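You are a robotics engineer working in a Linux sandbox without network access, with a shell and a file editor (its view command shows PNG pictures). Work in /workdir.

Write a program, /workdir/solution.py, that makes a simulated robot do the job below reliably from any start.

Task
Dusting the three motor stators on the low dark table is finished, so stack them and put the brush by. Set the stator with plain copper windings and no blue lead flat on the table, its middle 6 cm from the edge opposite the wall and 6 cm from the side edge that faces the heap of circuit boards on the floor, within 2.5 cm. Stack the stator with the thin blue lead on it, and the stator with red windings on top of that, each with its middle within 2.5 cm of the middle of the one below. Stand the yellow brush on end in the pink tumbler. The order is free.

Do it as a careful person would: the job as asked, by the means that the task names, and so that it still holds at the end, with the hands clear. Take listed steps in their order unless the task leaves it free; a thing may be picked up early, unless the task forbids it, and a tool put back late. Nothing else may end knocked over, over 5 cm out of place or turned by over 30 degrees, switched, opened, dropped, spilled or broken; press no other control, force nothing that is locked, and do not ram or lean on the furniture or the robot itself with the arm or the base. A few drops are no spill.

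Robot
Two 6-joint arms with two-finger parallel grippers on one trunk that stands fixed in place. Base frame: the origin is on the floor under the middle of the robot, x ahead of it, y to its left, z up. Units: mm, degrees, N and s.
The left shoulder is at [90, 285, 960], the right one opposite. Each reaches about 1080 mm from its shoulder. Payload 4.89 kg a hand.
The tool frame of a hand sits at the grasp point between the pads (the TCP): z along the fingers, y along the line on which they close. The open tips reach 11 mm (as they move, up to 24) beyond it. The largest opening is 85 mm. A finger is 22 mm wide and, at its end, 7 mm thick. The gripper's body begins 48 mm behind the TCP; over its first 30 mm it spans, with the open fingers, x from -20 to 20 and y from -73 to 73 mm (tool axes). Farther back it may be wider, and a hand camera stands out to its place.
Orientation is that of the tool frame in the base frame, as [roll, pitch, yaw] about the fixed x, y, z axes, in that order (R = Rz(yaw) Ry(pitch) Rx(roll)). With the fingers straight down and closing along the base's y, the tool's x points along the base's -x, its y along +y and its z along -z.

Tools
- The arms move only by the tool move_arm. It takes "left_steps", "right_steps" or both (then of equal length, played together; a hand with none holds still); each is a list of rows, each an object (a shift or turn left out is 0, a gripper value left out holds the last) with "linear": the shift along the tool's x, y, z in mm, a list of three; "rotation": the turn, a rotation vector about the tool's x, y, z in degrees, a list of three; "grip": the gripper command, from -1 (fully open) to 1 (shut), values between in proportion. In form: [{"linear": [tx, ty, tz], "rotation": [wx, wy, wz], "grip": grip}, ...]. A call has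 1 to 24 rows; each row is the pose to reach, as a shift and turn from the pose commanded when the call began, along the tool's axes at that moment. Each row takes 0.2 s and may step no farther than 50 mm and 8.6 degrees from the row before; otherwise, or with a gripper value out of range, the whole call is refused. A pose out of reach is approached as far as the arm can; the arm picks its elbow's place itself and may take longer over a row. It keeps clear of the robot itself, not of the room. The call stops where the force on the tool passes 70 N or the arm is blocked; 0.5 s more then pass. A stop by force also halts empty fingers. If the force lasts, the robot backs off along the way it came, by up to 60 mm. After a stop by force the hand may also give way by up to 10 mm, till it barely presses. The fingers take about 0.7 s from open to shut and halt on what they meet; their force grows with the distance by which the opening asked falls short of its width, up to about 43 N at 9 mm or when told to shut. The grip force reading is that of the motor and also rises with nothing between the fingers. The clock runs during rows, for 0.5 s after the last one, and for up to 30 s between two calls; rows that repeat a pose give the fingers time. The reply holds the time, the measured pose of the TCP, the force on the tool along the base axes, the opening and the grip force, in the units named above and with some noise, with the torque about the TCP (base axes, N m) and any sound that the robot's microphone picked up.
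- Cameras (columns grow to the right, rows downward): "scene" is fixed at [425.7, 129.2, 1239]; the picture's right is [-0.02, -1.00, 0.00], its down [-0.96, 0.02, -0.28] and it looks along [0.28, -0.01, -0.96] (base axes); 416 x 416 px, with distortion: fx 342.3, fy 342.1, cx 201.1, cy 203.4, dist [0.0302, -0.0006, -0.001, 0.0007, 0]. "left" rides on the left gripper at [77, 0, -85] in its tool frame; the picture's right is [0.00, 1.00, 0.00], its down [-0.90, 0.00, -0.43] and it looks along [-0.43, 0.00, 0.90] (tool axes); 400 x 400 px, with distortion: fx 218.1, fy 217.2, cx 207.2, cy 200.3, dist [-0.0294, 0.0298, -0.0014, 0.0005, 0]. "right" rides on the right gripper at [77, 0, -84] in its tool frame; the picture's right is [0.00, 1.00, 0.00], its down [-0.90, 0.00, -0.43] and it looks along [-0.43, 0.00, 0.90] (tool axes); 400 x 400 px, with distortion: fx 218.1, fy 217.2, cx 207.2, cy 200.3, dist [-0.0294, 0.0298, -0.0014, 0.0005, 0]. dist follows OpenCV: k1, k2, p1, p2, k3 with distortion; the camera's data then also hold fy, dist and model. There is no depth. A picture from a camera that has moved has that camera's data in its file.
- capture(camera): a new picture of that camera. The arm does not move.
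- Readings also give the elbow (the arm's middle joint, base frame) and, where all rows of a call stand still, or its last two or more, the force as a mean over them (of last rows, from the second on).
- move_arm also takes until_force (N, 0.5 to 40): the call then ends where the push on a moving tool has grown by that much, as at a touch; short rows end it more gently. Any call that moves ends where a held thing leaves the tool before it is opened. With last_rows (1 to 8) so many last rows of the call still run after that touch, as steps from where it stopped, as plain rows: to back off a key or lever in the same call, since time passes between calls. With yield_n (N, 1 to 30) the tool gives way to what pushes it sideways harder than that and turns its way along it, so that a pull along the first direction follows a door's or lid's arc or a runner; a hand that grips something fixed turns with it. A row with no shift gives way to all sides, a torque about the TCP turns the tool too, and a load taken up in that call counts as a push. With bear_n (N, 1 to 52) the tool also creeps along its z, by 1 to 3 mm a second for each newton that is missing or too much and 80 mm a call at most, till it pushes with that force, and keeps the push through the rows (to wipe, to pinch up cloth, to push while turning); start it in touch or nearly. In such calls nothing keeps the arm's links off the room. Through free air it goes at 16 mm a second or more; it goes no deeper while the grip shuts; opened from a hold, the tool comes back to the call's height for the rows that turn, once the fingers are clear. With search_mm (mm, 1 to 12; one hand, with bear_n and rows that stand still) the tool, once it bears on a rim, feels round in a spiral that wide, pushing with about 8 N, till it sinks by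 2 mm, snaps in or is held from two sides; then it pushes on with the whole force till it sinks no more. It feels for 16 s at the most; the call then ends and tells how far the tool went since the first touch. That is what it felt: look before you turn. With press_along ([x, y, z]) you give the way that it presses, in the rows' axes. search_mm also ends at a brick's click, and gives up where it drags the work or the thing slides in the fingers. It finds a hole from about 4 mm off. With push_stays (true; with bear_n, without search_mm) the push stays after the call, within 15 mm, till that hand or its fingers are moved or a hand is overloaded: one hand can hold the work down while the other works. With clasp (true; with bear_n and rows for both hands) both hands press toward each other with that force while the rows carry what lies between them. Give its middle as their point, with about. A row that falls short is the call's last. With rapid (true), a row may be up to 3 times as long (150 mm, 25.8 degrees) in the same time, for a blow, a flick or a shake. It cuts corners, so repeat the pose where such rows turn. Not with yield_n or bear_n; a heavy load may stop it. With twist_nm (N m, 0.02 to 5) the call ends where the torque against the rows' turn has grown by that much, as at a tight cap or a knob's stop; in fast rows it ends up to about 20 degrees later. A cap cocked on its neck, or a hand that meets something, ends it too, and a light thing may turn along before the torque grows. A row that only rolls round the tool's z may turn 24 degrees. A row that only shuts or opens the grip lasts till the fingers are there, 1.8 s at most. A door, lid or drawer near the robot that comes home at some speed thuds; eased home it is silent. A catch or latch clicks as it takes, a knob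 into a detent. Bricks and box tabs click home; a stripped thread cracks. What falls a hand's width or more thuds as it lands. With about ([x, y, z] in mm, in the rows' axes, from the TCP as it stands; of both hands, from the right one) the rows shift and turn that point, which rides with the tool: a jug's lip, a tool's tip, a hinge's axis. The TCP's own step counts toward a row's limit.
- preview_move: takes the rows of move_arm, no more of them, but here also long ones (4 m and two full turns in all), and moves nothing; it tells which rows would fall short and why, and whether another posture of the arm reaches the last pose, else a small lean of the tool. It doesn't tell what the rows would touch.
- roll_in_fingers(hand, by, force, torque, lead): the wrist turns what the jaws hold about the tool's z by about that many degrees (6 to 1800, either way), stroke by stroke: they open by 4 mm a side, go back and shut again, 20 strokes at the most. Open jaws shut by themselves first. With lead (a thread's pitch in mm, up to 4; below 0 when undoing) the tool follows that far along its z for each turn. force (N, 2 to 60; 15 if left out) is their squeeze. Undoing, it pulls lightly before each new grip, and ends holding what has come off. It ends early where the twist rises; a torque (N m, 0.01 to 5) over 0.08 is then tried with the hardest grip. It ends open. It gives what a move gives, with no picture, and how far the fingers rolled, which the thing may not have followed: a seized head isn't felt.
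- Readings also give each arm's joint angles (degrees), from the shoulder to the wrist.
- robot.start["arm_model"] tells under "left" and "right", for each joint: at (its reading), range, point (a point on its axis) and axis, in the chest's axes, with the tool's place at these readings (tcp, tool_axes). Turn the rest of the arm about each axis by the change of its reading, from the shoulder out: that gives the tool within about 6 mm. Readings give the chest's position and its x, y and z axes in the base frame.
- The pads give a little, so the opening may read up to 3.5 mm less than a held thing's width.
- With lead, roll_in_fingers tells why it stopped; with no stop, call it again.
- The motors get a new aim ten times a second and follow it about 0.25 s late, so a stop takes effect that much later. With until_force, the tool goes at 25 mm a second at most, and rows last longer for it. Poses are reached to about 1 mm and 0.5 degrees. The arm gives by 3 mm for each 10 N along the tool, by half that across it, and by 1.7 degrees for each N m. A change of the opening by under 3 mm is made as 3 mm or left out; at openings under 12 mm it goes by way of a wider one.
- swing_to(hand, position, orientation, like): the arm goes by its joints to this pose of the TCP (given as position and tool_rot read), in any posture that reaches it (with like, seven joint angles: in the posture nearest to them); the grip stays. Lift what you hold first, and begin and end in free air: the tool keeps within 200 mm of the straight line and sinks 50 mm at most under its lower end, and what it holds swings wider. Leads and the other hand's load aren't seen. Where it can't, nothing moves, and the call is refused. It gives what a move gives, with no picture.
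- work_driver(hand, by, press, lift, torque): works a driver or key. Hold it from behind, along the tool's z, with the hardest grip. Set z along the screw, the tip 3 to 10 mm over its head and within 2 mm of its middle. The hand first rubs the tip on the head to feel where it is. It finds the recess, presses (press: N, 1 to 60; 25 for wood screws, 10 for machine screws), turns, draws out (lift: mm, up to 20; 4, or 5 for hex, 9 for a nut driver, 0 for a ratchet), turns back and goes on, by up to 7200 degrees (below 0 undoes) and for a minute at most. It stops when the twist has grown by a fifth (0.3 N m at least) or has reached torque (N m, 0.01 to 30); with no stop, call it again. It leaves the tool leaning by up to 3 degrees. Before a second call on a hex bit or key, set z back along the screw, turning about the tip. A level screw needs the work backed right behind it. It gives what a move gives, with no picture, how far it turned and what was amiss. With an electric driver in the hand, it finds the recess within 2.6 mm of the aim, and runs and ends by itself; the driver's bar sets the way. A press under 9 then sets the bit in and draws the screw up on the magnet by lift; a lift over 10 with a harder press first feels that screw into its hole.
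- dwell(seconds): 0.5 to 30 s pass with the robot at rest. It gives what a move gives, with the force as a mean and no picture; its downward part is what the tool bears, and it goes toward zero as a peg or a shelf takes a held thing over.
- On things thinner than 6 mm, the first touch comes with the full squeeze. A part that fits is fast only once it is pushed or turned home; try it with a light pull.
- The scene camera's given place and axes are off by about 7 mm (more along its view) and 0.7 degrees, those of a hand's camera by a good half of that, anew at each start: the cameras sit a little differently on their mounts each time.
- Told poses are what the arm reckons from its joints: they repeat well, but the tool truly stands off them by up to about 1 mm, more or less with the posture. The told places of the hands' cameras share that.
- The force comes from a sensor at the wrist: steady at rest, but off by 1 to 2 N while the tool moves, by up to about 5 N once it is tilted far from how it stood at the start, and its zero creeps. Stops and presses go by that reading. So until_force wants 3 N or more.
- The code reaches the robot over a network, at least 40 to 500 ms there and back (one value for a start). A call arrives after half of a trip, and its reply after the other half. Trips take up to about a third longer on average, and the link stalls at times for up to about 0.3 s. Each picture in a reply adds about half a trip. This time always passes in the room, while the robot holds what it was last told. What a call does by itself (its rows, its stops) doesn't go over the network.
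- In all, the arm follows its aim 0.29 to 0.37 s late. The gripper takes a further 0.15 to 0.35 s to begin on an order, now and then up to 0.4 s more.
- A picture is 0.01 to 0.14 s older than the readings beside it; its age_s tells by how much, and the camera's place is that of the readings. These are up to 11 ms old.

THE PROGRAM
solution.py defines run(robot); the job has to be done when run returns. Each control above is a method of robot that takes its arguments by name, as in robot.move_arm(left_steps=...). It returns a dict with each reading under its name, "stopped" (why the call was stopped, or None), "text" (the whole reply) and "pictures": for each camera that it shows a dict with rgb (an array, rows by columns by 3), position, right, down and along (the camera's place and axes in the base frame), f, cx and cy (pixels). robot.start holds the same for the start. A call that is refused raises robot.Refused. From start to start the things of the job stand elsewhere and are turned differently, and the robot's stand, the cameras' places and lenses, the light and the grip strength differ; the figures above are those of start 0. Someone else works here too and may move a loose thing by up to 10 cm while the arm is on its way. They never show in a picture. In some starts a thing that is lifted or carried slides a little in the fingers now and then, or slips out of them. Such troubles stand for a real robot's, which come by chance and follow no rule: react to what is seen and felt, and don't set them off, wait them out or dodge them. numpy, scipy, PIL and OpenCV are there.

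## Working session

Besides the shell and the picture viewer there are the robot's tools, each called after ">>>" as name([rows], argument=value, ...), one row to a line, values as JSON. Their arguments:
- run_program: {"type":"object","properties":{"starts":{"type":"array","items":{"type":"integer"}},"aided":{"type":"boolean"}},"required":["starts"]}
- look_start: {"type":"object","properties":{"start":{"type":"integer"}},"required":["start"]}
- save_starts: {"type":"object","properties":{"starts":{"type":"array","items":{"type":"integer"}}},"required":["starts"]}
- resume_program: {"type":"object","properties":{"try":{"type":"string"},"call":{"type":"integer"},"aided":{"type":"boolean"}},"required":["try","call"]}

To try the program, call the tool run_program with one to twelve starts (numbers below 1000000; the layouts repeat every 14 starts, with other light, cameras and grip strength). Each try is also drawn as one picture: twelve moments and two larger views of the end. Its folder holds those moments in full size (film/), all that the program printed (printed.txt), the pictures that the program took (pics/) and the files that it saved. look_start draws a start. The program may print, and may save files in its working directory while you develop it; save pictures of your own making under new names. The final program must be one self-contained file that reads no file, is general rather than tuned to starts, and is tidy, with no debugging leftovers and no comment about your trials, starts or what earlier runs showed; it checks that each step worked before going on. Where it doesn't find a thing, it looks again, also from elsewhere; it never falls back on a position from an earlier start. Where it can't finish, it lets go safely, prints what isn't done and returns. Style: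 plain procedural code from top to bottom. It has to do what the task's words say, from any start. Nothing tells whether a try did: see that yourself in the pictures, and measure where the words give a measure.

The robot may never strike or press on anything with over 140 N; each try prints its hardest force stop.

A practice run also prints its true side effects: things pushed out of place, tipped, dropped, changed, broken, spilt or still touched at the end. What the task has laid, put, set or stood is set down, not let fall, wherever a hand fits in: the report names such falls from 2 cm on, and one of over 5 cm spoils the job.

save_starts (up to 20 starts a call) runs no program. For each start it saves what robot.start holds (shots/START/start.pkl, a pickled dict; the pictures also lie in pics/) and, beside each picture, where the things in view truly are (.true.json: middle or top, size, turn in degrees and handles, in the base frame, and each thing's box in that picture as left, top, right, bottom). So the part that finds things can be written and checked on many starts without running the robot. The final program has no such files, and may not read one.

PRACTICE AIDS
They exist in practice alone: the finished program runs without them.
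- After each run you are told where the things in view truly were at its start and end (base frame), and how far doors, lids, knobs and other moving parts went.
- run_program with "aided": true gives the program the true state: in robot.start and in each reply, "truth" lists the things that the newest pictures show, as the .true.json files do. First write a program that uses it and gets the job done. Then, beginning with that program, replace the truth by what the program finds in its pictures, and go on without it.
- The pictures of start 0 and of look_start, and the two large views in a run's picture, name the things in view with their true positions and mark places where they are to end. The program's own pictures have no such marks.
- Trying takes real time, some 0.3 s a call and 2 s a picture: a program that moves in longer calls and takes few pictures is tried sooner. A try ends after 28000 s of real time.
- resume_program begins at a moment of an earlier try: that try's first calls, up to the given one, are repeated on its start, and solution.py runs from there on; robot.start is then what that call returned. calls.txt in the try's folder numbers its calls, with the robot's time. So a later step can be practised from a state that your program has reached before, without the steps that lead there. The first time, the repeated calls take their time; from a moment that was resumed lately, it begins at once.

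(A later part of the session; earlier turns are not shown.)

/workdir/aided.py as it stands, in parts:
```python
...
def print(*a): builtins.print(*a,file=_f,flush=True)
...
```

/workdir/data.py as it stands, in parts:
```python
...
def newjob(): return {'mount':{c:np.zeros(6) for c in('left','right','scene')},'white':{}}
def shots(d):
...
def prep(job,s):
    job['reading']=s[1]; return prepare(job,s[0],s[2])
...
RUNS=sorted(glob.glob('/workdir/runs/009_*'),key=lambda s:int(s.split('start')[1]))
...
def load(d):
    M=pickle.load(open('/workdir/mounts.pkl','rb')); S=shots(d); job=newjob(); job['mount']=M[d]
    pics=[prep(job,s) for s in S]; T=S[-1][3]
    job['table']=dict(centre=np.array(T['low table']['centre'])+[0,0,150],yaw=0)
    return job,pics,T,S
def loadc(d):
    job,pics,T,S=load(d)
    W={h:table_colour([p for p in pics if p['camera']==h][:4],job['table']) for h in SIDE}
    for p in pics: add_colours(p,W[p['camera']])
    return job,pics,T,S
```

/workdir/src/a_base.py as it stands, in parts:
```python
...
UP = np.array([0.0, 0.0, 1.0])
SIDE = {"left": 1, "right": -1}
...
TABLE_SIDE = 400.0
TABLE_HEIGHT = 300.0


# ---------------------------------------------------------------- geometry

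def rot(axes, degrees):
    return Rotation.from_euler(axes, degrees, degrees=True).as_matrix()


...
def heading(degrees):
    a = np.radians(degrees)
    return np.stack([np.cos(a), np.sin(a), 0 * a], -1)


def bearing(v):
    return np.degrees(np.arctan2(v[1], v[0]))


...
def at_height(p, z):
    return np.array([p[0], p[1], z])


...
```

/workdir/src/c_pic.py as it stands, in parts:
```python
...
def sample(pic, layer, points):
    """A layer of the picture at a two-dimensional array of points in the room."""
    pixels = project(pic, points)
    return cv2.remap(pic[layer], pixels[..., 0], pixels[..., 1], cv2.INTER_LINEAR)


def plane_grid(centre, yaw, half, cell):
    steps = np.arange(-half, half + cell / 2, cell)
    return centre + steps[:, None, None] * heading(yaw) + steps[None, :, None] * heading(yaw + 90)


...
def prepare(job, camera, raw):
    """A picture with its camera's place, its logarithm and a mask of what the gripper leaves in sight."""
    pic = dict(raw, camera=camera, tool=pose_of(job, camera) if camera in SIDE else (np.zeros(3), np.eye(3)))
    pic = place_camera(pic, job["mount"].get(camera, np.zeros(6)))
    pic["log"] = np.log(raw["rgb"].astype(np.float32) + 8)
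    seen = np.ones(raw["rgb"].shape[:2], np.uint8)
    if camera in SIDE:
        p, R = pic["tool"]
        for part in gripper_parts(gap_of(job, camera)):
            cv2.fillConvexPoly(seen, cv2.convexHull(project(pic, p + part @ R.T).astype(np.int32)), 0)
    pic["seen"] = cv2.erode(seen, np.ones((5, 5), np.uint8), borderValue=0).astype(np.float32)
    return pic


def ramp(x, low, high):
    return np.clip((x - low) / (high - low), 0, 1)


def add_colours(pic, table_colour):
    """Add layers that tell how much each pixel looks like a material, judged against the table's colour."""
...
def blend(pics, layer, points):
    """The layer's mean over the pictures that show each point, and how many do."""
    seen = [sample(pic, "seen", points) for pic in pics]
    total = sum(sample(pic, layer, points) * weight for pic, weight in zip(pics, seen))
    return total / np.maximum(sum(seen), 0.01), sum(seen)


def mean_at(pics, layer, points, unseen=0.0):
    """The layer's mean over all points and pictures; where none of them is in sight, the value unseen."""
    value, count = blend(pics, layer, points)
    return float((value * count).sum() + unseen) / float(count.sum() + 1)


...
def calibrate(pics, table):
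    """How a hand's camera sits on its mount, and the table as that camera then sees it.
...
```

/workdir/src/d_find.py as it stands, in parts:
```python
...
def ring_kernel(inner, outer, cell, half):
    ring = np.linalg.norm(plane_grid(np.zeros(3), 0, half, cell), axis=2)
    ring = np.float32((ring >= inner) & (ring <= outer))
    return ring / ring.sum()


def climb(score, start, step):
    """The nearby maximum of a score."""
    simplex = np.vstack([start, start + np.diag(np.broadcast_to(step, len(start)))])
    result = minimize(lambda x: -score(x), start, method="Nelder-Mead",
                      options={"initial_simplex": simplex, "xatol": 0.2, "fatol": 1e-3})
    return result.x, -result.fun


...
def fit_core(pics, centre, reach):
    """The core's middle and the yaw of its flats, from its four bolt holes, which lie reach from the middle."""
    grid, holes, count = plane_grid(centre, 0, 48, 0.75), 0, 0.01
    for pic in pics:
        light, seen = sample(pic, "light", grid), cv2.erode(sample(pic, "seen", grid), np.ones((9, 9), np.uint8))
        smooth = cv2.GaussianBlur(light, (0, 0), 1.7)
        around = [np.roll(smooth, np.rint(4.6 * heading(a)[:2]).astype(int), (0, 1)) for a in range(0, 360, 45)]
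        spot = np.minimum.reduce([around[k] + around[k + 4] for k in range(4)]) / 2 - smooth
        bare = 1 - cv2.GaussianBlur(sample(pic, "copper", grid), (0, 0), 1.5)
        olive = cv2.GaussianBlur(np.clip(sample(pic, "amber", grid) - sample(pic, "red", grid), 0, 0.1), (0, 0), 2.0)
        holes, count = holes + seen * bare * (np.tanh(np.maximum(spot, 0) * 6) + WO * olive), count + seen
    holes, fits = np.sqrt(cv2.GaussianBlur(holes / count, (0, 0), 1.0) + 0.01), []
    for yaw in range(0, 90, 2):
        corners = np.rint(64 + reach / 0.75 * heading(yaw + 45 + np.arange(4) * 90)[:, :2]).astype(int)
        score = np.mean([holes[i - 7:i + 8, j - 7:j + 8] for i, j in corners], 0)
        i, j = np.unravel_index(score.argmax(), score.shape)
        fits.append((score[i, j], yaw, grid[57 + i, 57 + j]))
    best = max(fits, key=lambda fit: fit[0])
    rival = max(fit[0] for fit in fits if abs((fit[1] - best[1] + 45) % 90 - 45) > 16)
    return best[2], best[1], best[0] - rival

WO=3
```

```bash
cd /workdir && python3 - <<'E'
s=open('src/d_find.py').read()
s=s.replace('''        olive = cv2.GaussianBlur(np.clip(sample(pic, "amber", grid) - sample(pic, "red", grid), 0, 0.1), (0, 0), 2.0)
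''','').replace('(np.tanh(np.maximum(spot, 0) * 6) + WO * olive)','np.tanh(np.maximum(spot, 0) * 6)').replace('\nWO=3\n','')
s+='''

def find_tumbler(pics, centre, half, cell):
    """The middle of the tumbler's rim at the height of centre: a round edge about a pale inside of the table's hue."""
    margin = int(42 / cell)
    grid, offsets = plane_grid(centre, 0, half + margin * cell, cell), plane_grid(np.zeros(3), 0, margin * cell, cell)
    edges, pale, count = 0, 0, 0.3
    for pic in pics:
        seen = cv2.erode(sample(pic, "seen", grid) * (1 - sample(pic, "brush", grid)), np.ones((3, 3), np.uint8))
        slope = sum(weight * np.dot(np.stack(np.gradient(cv2.GaussianBlur(sample(pic, layer, grid), (0, 0), 1 / cell), cell), -1), [1, 1j]) ** 2
                    for layer, weight in (("light", 1), ("red", 9), ("amber", 9)))
        edges = edges + seen * slope / (np.abs(slope) + 0.02 ** 2)
        pale, count = pale + seen * sample(pic, "pink", grid), count + seen
    rim = ring_kernel(TUMBLER_RADIUS - 3.5, TUMBLER_RADIUS + 1.5, cell, margin * cell)
    rim = rim * np.exp(2j * np.arctan2(offsets[..., 1], offsets[..., 0]))
    roundness = sum(cv2.filter2D(part(edges / count), -1, part(rim)) for part in (np.real, np.imag))
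    score = (roundness * ramp(cv2.filter2D(pale, -1, ring_kernel(0, 28, cell, margin * cell))
                              / cv2.filter2D(count, -1, ring_kernel(0, 28, cell, margin * cell)), 0.1, 0.4))[margin:-margin, margin:-margin]
    i, j = np.unravel_index(score.argmax(), score.shape)
    return grid[i + margin, j + margin], score[i, j]


def clutter_map(pics, table):
    """Where other things lie on the table, on a grid of 2 mm: unlike the bare top in every picture."""
    grid = plane_grid(table["centre"] + 10 * UP, table["yaw"], TABLE_SIDE / 2, 2)
    unlike = np.min([np.maximum(sample(pic, "unlike", grid), 1 - sample(pic, "seen", grid)) for pic in pics], 0)
    return grid[cv2.morphologyEx(unlike, cv2.MORPH_OPEN, np.ones((2, 2), np.uint8)) > 0.5]

'''
open('src/d_find.py','w').write(s)
s=open('src/c_pic.py').read()
s=s.replace('''    return pic


def table_colour''','''    pic["brush"] = np.maximum(ramp(amber - red, 0.14, 0.3) * ramp(red, -0.25, -0.15), ramp(red + amber, 0.8, 1.0))
    pic["pink"] = ramp(np.hypot(red - 0.02, amber), 0.1, 0.05) * ramp(pic["light"], -0.7, -0.3)
    pic["unlike"] = np.maximum.reduce([ramp(np.hypot(red + 0.02, amber), 0.08, 0.14), ramp(np.abs(pic["light"] - 0.1), 0.4, 0.6)])
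    return pic


def table_colour''')
open('src/c_pic.py','w').write(s)
s=open('src/a_base.py').read()
s=s.replace('TABLE_HEIGHT = 300.0\n','TABLE_HEIGHT = 300.0\nTUMBLER_HEIGHT = 98.0\nTUMBLER_RADIUS = 33.0\n')
open('src/a_base.py','w').write(s)
E
cat > t_v.py <<'E'
from data import *
top=[];bot=[]
for d in RUNS:
    job,pics,T,S=loadc(d); tb=job['table']; o=[]
    for sub in (pics[4:8],pics[:4]):
        c,sc=find_tumbler(sub,tb['centre']+98*UP,200,2); o+=[(c-T['pink tumbler']['centre'])[:2],round(sc,2)]
        o+=[round(find_tumbler(sub,tb['centre']+98*UP+[-80,0,0],110,2)[1],2)]
    print(d[-2:],*o)
    if d in [RUNS[i] for i in (0,4,7,8)]:
        im=np.uint8(np.clip((blend(pics[4:8],'light',plane_grid(tb['centre']+10*UP,0,200,1))[0]+1.2)*110,0,255)); im=np.dstack([im]*3)
        for p in clutter_map(pics[4:8],tb)-tb['centre']+200: cv2.circle(im,(int(p[1]),int(p[0])),0,(0,0,255),-1)
        top.append(im[:400,:400])
        b=T['yellow brush']; g=np.array(b['centre'])+[0,0,3]+np.arange(-100,100,.5)[None,:,None]*heading(12)+np.arange(-25,25,.5)[:,None,None]*heading(102)
        p=pics[5]; im=np.vstack([sample(p,'rgb',g)[:,:,::-1]]+[np.dstack([np.uint8(sample(p,l,g)*255)]*3) for l in('yellow','brush')]).copy()
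        for s in range(0,161,20): cv2.line(im,(39+2*s,0),(39+2*s,12),(255,255,0))
        bot.append(im)
cv2.imwrite('v/s.png',np.vstack([np.hstack(top),np.hstack(bot)]))
E
python3 t_v.py
```

```text
t0 [0. 0.] 0.75 0.16 [2. 0.] 0.59 0.19
t1 [0. 0.] 0.74 0.17 [0. 2.] 0.66 0.15
t2 [0. 2.] 0.69 0.15 [2. 0.] 0.71 0.15
t3 [2. 2.] 0.7 0.12 [2. 0.] 0.59 0.18
t4 [ 2. -2.] 0.72 0.15 [2. 2.] 0.59 0.17
t5 [ 0. -2.] 0.71 0.16 [2. 0.] 0.65 0.14
t6 [3. 2.] 0.72 0.16 [ 1. -2.] 0.69 0.18
t7 [2. 0.] 0.72 0.15 [2. 0.] 0.55 0.14
t8 [0. 0.] 0.73 0.18 [0. 0.] 0.55 0.19
t9 [4. 0.] 0.69 0.16 [0. 0.] 0.54 0.15
12 [2. 2.] 0.72 0.15 [4. 0.] 0.49 0.13
13 [0. 0.] 0.72 0.14 [0. 0.] 0.67 0.17
```

View /workdir/v/s.png

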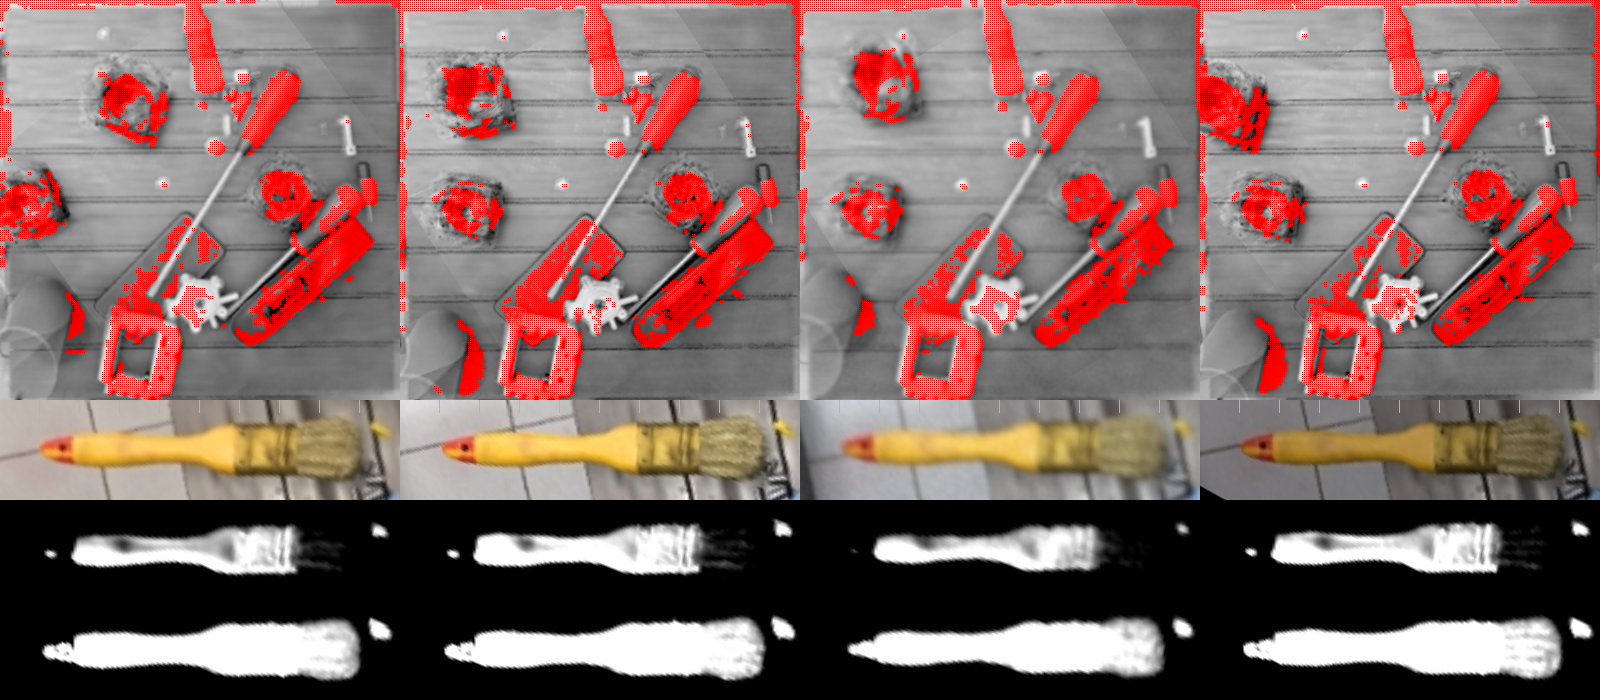

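```bash
cd /workdir && python3 - <<'E'
s=open('src/a_base.py').read()
s=s.replace('TUMBLER_RADIUS = 33.0\n','''TUMBLER_RADIUS = 33.0
BRUSH_LENGTH = 160.0
BRUSH_OUTLINE = ((0, 16, 40, 70, 90, 128, 140, 160), (2, 7, 8.5, 6.5, 12.5, 13, 15, 14))  # half width along it, from the tail
''')
open('src/a_base.py','w').write(s)
s=open('src/d_find.py').read()
s+='''
def brush_score(pics, tail, along, across):
    """How well the brush's outline, and the yellow part of it, fit the pictures."""
    def strip(stations, share, extra):
        half = np.interp(stations, *BRUSH_OUTLINE)
        return tail + stations[:, None] * along + (np.outer(share, half) + np.array(extra)[:, None])[..., None] * across

    whole, ends = np.arange(2.0, BRUSH_LENGTH, 3), np.array([-8.0, -5, -2, 162, 165, 168])
    middle = ((-0.5, 0, 0.5), (0, 0, 0))
    outline = (mean_at(pics, "brush", strip(whole, (-1, 0, 1), (1.5, 0, -1.5)))
               - 0.7 * mean_at(pics, "brush", strip(whole, (-1, -1, 1, 1), (-5, -2, 2, 5)))
               - 0.3 * mean_at(pics, "brush", strip(ends, *middle)))
    handle = (mean_at(pics, "yellow", strip(np.r_[18:40:2, 104:127:2].astype(float), *middle))
              - mean_at(pics, "yellow", strip(np.r_[2:16:2, 131:145:2].astype(float), *middle)))
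    return (2 * outline + handle) / 3


def lying_brush(x):
    """Tail, long axis and cross axis for a middle, a yaw and a rise."""
    along = heading(x[3]) * np.cos(np.radians(x[4])) + UP * np.sin(np.radians(x[4]))
    return x[:3] - along * BRUSH_LENGTH / 2, along, heading(x[3] + 90)


def find_lying_brush(pics, table):
    fits = [(None, 0.0)]
    for height in (7, 35, TUMBLER_HEIGHT + 5):
        grid = plane_grid(table["centre"] + height * UP, table["yaw"], TABLE_SIDE / 2 + 100, 2)
        yellow, count = blend(pics, "yellow", grid)
        number, labels, stats, _ = cv2.connectedComponentsWithStats(np.uint8((yellow > 0.55) & (count > 1.5)))
        for label in [k for k in np.argsort(-stats[:, 4])[1:3] if stats[k, 4] > 100]:
            points = grid[labels == label]
            yaw = bearing(np.linalg.svd(points - points.mean(0), full_matrices=False)[2][0])
            fits += [climb(lambda x: brush_score(pics, *lying_brush(x)), np.append(points.mean(0), (way, 0)), 5.0)
                     for way in (yaw, yaw + 180)]
    return max(fits, key=lambda fit: fit[1])


def standing_brush_score(pics, rim):
    """How clearly all pictures show the brush's handle rising from the tumbler's mouth."""
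    places = plane_grid(np.zeros(3), 0, 30, 3).reshape(-1, 3)
    places = places[np.linalg.norm(places, axis=1) <= 30]
    best = 0.0
    for spread in (0.0, 0.008, 0.016):
        lines = rim + np.array([places * (1 + spread * rise) + rise * UP for rise in range(6, 40, 4)])
        shown = [np.maximum(sample(pic, "brush", lines), 0.5 * (1 - sample(pic, "seen", lines))) for pic in pics]
        best = max(best, np.min(shown, 0).mean(0).max())
    return best


def held_brush(x):
    """Tail, long axis and cross axis in the tool frame, for a gripped station, a depth and an angle from the tool's z."""
    along = rot("y", x[2]) @ UP
    return x[1] * UP - x[0] * along, along, np.array([0.0, 1.0, 0.0])


def fit_held_brush(pic, expected):
    p, R = pic["tool"]

    def score(x):
        tail, along, across = held_brush(x)
        return brush_score([pic], p + R @ tail, R @ along, R @ across) - ((x[1] - expected[1]) / 60) ** 2

    guesses = [expected + (slide, 0, pivot) for slide in (-20, -10, 0, 10, 20) for pivot in range(-40, 21, 5)]
    return climb(score, max(guesses, key=score), 3.0)

'''
open('src/d_find.py','w').write(s)
E
cat > t_b.py <<'E'
from data import *
for d in RUNS:
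    job,pics,T,S=loadc(d); tb=job['table']; o=[]
    for sub in (pics[4:8],pics[:4]):
        t=time.time(); x,sc=find_lying_brush(sub,tb); t=time.time()-t; b=T['yellow brush']; x[3]=(x[3]+180)%360-180
        o+=[(x-[*b['centre'],b['yaw'],0]).round(1),round(sc,2)]
    print(d[-2:],*o,round(t,1),round(standing_brush_score(pics[4:8],at_height(T['pink tumbler']['centre'],398)),2))
E
python3 t_b.py
cat >> data.py <<'E'
def loadold(d):
    "old aided logs: calibrated from the pictures in which the hand is empty"
    S=shots(d); job=newjob(); T=S[0][3]; tb=dict(centre=np.array(S[-1][3]['low table']['centre'])+[0,0,150],yaw=0); job['table']=tb
    pics=[prep(job,s) for s in S]; cf=d+'/cal.pkl'
    if not os.path.exists(cf):
        M={}
        for h in SIDE:
            idx=[i for i,s in enumerate(S) if s[0]==h and s[1][h+'_position'][2]>425 and s[1][h+'_finger_gap']>44 and not 53<s[1][h+'_finger_gap']<64]
            if len(idx)>3: M[h]=calibrate([pics[i] for i in idx],tb)[0]
        pickle.dump(M,open(cf,'wb'))
    job['mount'].update(pickle.load(open(cf,'rb'))); pics=[prep(job,s) for s in S]
    for h in('left','right','scene'):
        P=[p for p in pics if p['camera']==h]
        if P:
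            W=table_colour(P,tb)
            for p in P: add_colours(p,W)
    return job,pics,S
OLD=sorted(glob.glob('/workdir/runs/00[67]_*'),key=lambda s:int(s.split('start')[1]))
E
cat > t_h.py <<'E'
from data import *
for d in OLD:
    job,pics,S=loadold(d); o=[]
    for p,s in zip(pics,S):
        h=s[0]
        if h in SIDE and 12<s[1][h+'_finger_gap']<20:
            b=s[3]['yellow brush']; P,R=p['tool']
            if not o: beta=np.degrees(np.arccos(-R[2,2]))
            x,sc=fit_held_brush(p,np.array([32,7,90-beta])); tail,al,_=held_brush(x)
            e=R.T@(P+R@(tail+80*al)-b['centre']); o.append('%d,%d,%d/%.0f,%.0f/%.2f'%(x[0],x[1],x[2]-90+beta,e[0],e[2],sc))
    print(d[-2:],*o)
E
python3 t_h.py
```

```text
t0 [-0.7 -0.9  1.1  0.3  0.3] 0.81 [ 0.8  0.5  3.1 -0.2  0.9] 0.83 1.8 0.0
t1 [-0.6 -0.8  2.4  0.2  0.1] 0.82 [ 1.4  1.1  5.  -0.3  1.3] 0.83 2.2 0.0
t2 [-1.8  1.   4.1 -0.1  0.4] 0.8 [-1.1 -0.4 -1.8  0.3 -0.9] 0.83 1.9 0.0
t3 [0.7 1.4 2.3 0.2 0.4] 0.81 [ 5.7  0.1 11.2 -0.7  1.8] 0.81 1.2 0.0
t4 [ 0.6 -0.6  1.6 -0.1 -0.5] 0.82 [ 5.4 -0.3  9.3 -0.1  2. ] 0.82 1.9 0.0
t5 [-0.5 -1.2  1.9  0.3  0.3] 0.82 [ 4.4 -2.   8.   0.4  1.1] 0.81 1.7 0.0
t6 [2.1 0.4 2.  0.2 0.6] 0.82 [ 0.4  0.1  1.1 -0.3  0.5] 0.84 1.9 0.0
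t7 [ 1.1 -1.3  2.   0.1  0.7] 0.8 [ 2.9 -0.1  7.   0.5 -0. ] 0.81 1.7 0.0
t8 [-0.1 -1.5  1.8  0.1 -0.2] 0.83 [-0.6  0.2  3.3 -0.4  1.2] 0.84 1.8 0.0
t9 [2.8 0.  2.3 0.1 0.8] 0.81 [ 1.4 -1.5  3.6 -0.   0.7] 0.84 1.6 0.0
12 [ 0.9  1.5  1.1  0.1 -0.2] 0.81 [ 2.8 -1.   8.5  0.   0.8] 0.81 1.6 0.0
13 [-1.3 -0.5  1.4  0.  -0.2] 0.81 [ 5.5 -1.2  8.7  0.   1.8] 0.83 1.8 0.0
t1 30,5,2/2,-3/0.79 14,4,-4/10,12/0.75 16,8,-4/8,15/0.74 28,8,1/4,3/0.90 25,4,0/5,3/0.90 29,5,-28/-18,14/0.76 42,8,-40/-30,7/0.52
t2 32,9,3/2,0/0.81 16,7,-4/9,14/0.78 28,6,0/3,2/0.84 32,10,3/3,1/0.77 29,6,1/4,1/0.74 37,14,-26/-18,15/0.72 35,7,-41/-29,14/0.53
t3 30,6,2/2,-2/0.77 30,5,2/1,-1/0.75 14,7,-4/11,15/0.73 29,11,3/3,4/0.85 25,7,0/5,4/0.89 19,9,-31/-15,30/0.70 31,16,-45/-33,30/0.64
t4 31,9,4/2,-1/0.80 13,6,-4/10,14/0.79 31,8,3/2,-1/0.80 30,11,2/2,4/0.86 30,12,2/2,5/0.86 32,6,-29/-20,14/0.70 32,8,-38/-27,18/0.51
t5 31,7,4/2,-2/0.77 31,5,1/1,-2/0.79 30,4,1/1,-3/0.79 28,9,2/4,3/0.88 27,9,1/4,4/0.91 32,7,-35/-24,18/0.68 43,15,-49/-37,17/0.57
t6 26,6,1/5,2/0.82 16,7,-3/8,13/0.84 17,4,-3/7,11/0.84 41,10,9/-3,-9/0.68 41,7,9/-2,-13/0.67 34,7,-26/-18,8/0.65 46,6,-35/-28,-3/0.50
t8 31,7,3/2,-1/0.74 31,6,-17/2,-3/0.90 32,7,-16/2,-2/0.87 20,10,-20/6,11/0.74 21,10,-19/6,11/0.76 16,4,-24/7,11/0.77 18,11,-26/4,17/0.71
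t9 28,6,4/3,-3/0.89 26,4,0/4,-1/0.91 26,3,0/5,-1/0.80 31,7,6/0,-4/0.73 35,11,8/-3,-4/0.72 31,8,-33/-23,22/0.57 31,7,-50/-36,24/0.56
10 14,10,-3/11,17/0.71 12,7,-4/11,16/0.72 11,7,-5/12,17/0.72 30,10,1/3,3/0.82 27,10,0/3,5/0.77 31,9,-29/-20,16/0.71 34,8,-47/-34,15/0.55
11 23,8,-1/6,8/0.68 24,9,-1/6,8/0.69 15,6,-5/10,13/0.68 28,10,2/4,3/0.88 25,7,0/6,4/0.90 31,7,-33/-20,18/0.68 31,6,-43/-29,19/0.54
12 30,9,3/2,-0/0.77 28,4,0/3,-1/0.81 28,10,3/4,2/0.77 24,6,0/4,3/0.82 23,7,0/4,6/0.84 32,7,-36/-26,18/0.63 34,7,-49/-38,17/0.60
14 32,6,4/1,-4/0.79 29,2,0/1,-4/0.82 30,3,1/1,-5/0.80 32,7,4/2,-3/0.75 33,11,3/1,1/0.76 31,7,-37/-22,22/0.66 33,6,-51/-34,22/0.54
15 21,9,0/7,10/0.75 23,8,0/6,7/0.78 30,8,2/2,1/0.81 31,8,3/0,-1/0.78 28,4,1/3,-2/0.76 32,7,-29/-21,16/0.70 37,9,-44/-34,15/0.55
16 32,8,4/2,-1/0.78 13,6,-3/11,14/0.80 12,8,-4/12,17/0.80 30,12,1/2,5/0.81 29,9,1/2,2/0.79 33,8,-28/-20,14/0.74 36,11,-41/-32,17/0.58
17 32,7,4/2,-3/0.79 30,6,1/2,-0/0.78 33,8,4/1,-2/0.76 29,8,0/3,4/0.87 26,5,-1/3,3/0.88 22,7,-29/-15,25/0.71 18,7,-47/-32,34/0.68
18 13,7,-4/11,15/0.77 14,5,-3/10,13/0.80 14,7,-4/9,15/0.76 33,9,3/1,-1/0.74 32,8,4/1,-2/0.69 32,6,-28/-19,12/0.73 45,7,-39/-31,3/0.51
19 30,10,3/3,2/0.78 28,7,0/3,1/0.79 26,4,0/5,2/0.80 32,7,4/3,-3/0.75 32,8,3/2,-1/0.74 31,8,-24/-14,15/0.62 35,7,-50/-35,17/0.62
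20 23,6,0/6,5/0.86 24,6,0/5,4/0.89 31,9,3/2,-1/0.85 32,8,3/2,-0/0.76 32,9,2/1,-0/0.72 32,7,-14/-10,8/0.60 40,10,-35/-27,8/0.50
```

```bash
cd /workdir && cat > t_v.py <<'E'
from data import *
r=[]
for di,ks in((0,(1,4)),(8,(0,4)),(9,(1,)),(15,(1,4))):
    job,pics,S=loadold(OLD[di]); H=[(p,s) for p,s in zip(pics,S) if s[0] in SIDE and 12<s[1][s[0]+'_finger_gap']<20]
    for k in ks:
        p,s=H[k]; a=np.uint8(np.clip((p['log']-2.5)*82,0,255))[:,150:265,::-1]
        b=np.uint8(np.dstack([1-p['seen'],p['yellow'],p['brush']])*255)[:,150:265]
        r.append(np.hstack([a,b]))
cv2.imwrite('v/s.png',cv2.resize(np.hstack(r),None,fx=1.2,fy=1.2))
E
python3 t_v.py
```

```text
(no output)
```

View /workdir/v/s.png

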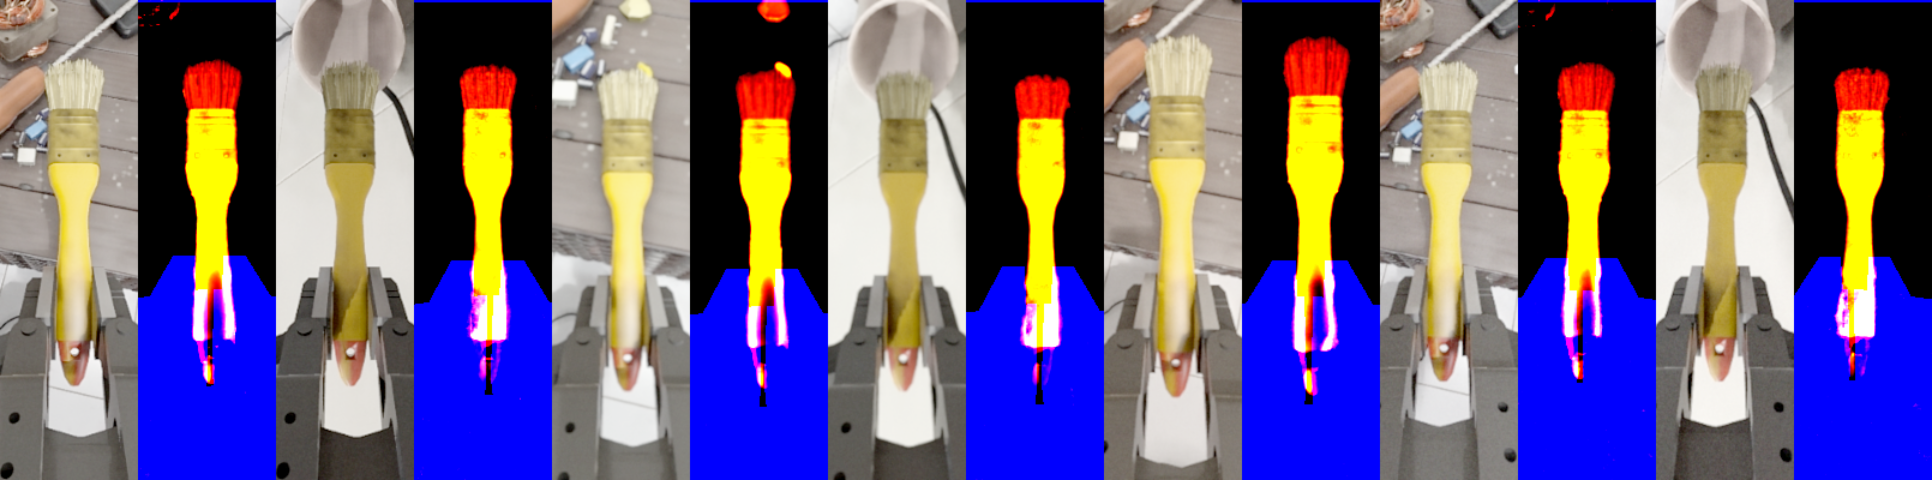

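```bash
cd /workdir && python3 - <<'E'
s=open('src/c_pic.py').read()
s=s.replace('''np.maximum(ramp(amber - red, 0.14, 0.3) * ramp(red, -0.25, -0.15), ramp(red + amber, 0.8, 1.0))''','''ramp(amber - red, 0.14, 0.3) * ramp(red, -0.25, -0.15)''')
open('src/c_pic.py','w').write(s)
s=open('src/d_find.py').read()
s=s.replace('''    whole, ends = np.arange(2.0, BRUSH_LENGTH, 3), np.array([-8.0, -5, -2, 162, 165, 168])
    middle = ((-0.5, 0, 0.5), (0, 0, 0))''','''    whole, ends = np.arange(18.0, BRUSH_LENGTH, 3), BRUSH_LENGTH + np.arange(2.0, 9, 3)
    middle = ((-0.7, 0, 0.7), (0, 0, 0))''')
s=s.replace('''               - 0.7 * mean_at(pics, "brush", strip(whole, (-1, -1, 1, 1), (-5, -2, 2, 5)))
               - 0.3 * mean_at''','''               - 0.9 * mean_at(pics, "brush", strip(whole, (-1, -1, 1, 1), (-5, -2, 2, 5)))
               - 0.1 * mean_at''')
s=s.replace('''np.r_[18:40:2, 104:127:2].astype(float)''','''np.r_[17:32, 113:128].astype(float)''').replace("np.r_[2:16:2, 131:145:2]","np.r_[1:16, 129:144]")
s=s.replace('''    p, R = pic["tool"]

    def score(x):
        tail, along, across = held_brush(x)''','''    p, R = pic["tool"]
    pic = dict(pic, seen=np.ones_like(pic["seen"]),
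               **{layer: cv2.morphologyEx(pic[layer], cv2.MORPH_CLOSE, np.ones((1, 25), np.uint8)) for layer in ("yellow", "brush")})

    def score(x):
        tail, along, across = held_brush(x)''')
open('src/d_find.py','w').write(s)
E
sed -i 's/        if h in SIDE and 12/        if len(o)<5 and h in SIDE and 12/' t_h.py; python3 t_h.py; python3 t_b.py | cut -c1-40
```

```text
t1 31,7,3/2,-2/0.87 31,7,1/2,-0/0.85 31,6,2/1,-2/0.83 29,6,0/3,1/0.85 26,3,0/5,-0/0.86
t2 31,6,1/2,-1/0.91 30,5,1/2,-1/0.90 31,6,1/2,-0/0.88 31,8,2/3,1/0.78 31,7,1/3,1/0.75
t3 31,7,5/3,-2/0.84 30,7,2/1,-0/0.82 30,5,1/3,-2/0.81 31,7,2/1,-1/0.83 26,3,0/5,-1/0.87
t4 31,7,3/2,-2/0.91 32,7,2/1,-2/0.88 30,8,2/2,-0/0.87 30,10,2/2,2/0.79 30,5,1/2,-1/0.82
t5 32,7,4/2,-3/0.90 30,2,0/2,-4/0.89 27,1,0/2,-4/0.88 28,3,1/3,-3/0.87 27,2,0/4,-2/0.88
t6 31,9,3/3,-1/0.92 30,6,1/2,-1/0.91 31,8,3/2,-1/0.90 31,5,3/2,-3/0.64 31,5,2/2,-4/0.66
t8 31,8,2/2,0/0.81 31,8,-16/2,-1/0.88 31,7,-17/3,-1/0.86 17,12,-21/7,16/0.68 21,8,-19/6,10/0.67
t9 27,3,3/4,-4/0.87 25,2,0/5,-2/0.89 25,2,0/5,-1/0.87 31,6,6/0,-5/0.65 32,7,6/0,-4/0.65
10 28,6,2/4,-1/0.81 27,4,0/4,-1/0.83 27,5,0/4,-1/0.83 31,8,2/2,-0/0.82 30,7,2/3,-2/0.75
11 34,7,5/-0,-5/0.72 31,7,1/2,-1/0.74 32,5,2/1,-3/0.70 31,6,2/2,-2/0.84 31,8,2/3,-0/0.81
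12 26,4,1/4,-1/0.89 26,4,0/4,-1/0.89 27,4,1/5,-1/0.85 31,10,3/0,1/0.75 25,6,0/3,3/0.76
14 32,6,4/2,-4/0.90 30,6,3/2,-3/0.88 32,7,5/1,-4/0.87 33,8,3/1,-2/0.75 32,8,0/1,-0/0.74
15 29,6,2/3,-0/0.88 28,5,1/3,-1/0.89 28,5,1/3,-1/0.89 32,9,3/-1,-1/0.72 33,8,4/0,-3/0.68
16 31,9,3/2,0/0.88 25,3,0/4,-1/0.88 29,5,2/3,-2/0.87 32,10,2/1,1/0.77 32,8,0/0,0/0.75
17 32,7,4/1,-2/0.88 29,4,0/3,-1/0.88 32,7,1/1,-0/0.87 30,7,2/2,0/0.85 31,7,1/1,-0/0.87
18 27,4,1/4,-2/0.85 28,8,1/3,2/0.87 29,5,2/3,-2/0.83 32,8,2/1,-0/0.73 32,8,4/1,-2/0.68
19 30,5,2/4,-3/0.90 26,2,0/4,-2/0.91 27,5,0/4,0/0.89 30,4,2/3,-3/0.73 32,6,4/3,-4/0.73
20 28,5,2/4,-1/0.93 27,3,0/4,-1/0.92 28,4,1/3,-2/0.91 28,2,1/4,-2/0.72 31,7,2/2,-1/0.68
t0 [-1.6 -1.2  0.8  0.1  0.3] 0.8 [ 0.  
t1 [-0.9 -0.9  2.3  0.1 -0.1] 0.8 [ 0.6 
t2 [-2.5  0.7  3.6 -0.2  0.4] 0.78 [-1.8
t3 [ 0.   1.2  1.8 -0.2  0.1] 0.78 [ 5.3
t4 [ 0.1 -0.7  1.4 -0.1 -0.2] 0.81 [ 5.3
t5 [-1.4 -1.3  1.5 -0.2  0.3] 0.79 [ 4.5
t6 [ 1.3  0.1  1.8 -0.1  0.3] 0.8 [-0.2 
t7 [ 0.2 -1.5  1.8 -0.2  0.4] 0.78 [ 2. 
t8 [-0.8 -1.7  1.7  0.2  0.3] 0.82 [-1.1
t9 [ 2.4 -0.1  2.1 -0.1  0.6] 0.79 [ 1.3
12 [ 0.5  1.3  1.   0.2 -0. ] 0.79 [ 2.8
13 [-2.1 -0.6  1.2  0.1 -0.2] 0.79 [ 5. 
```

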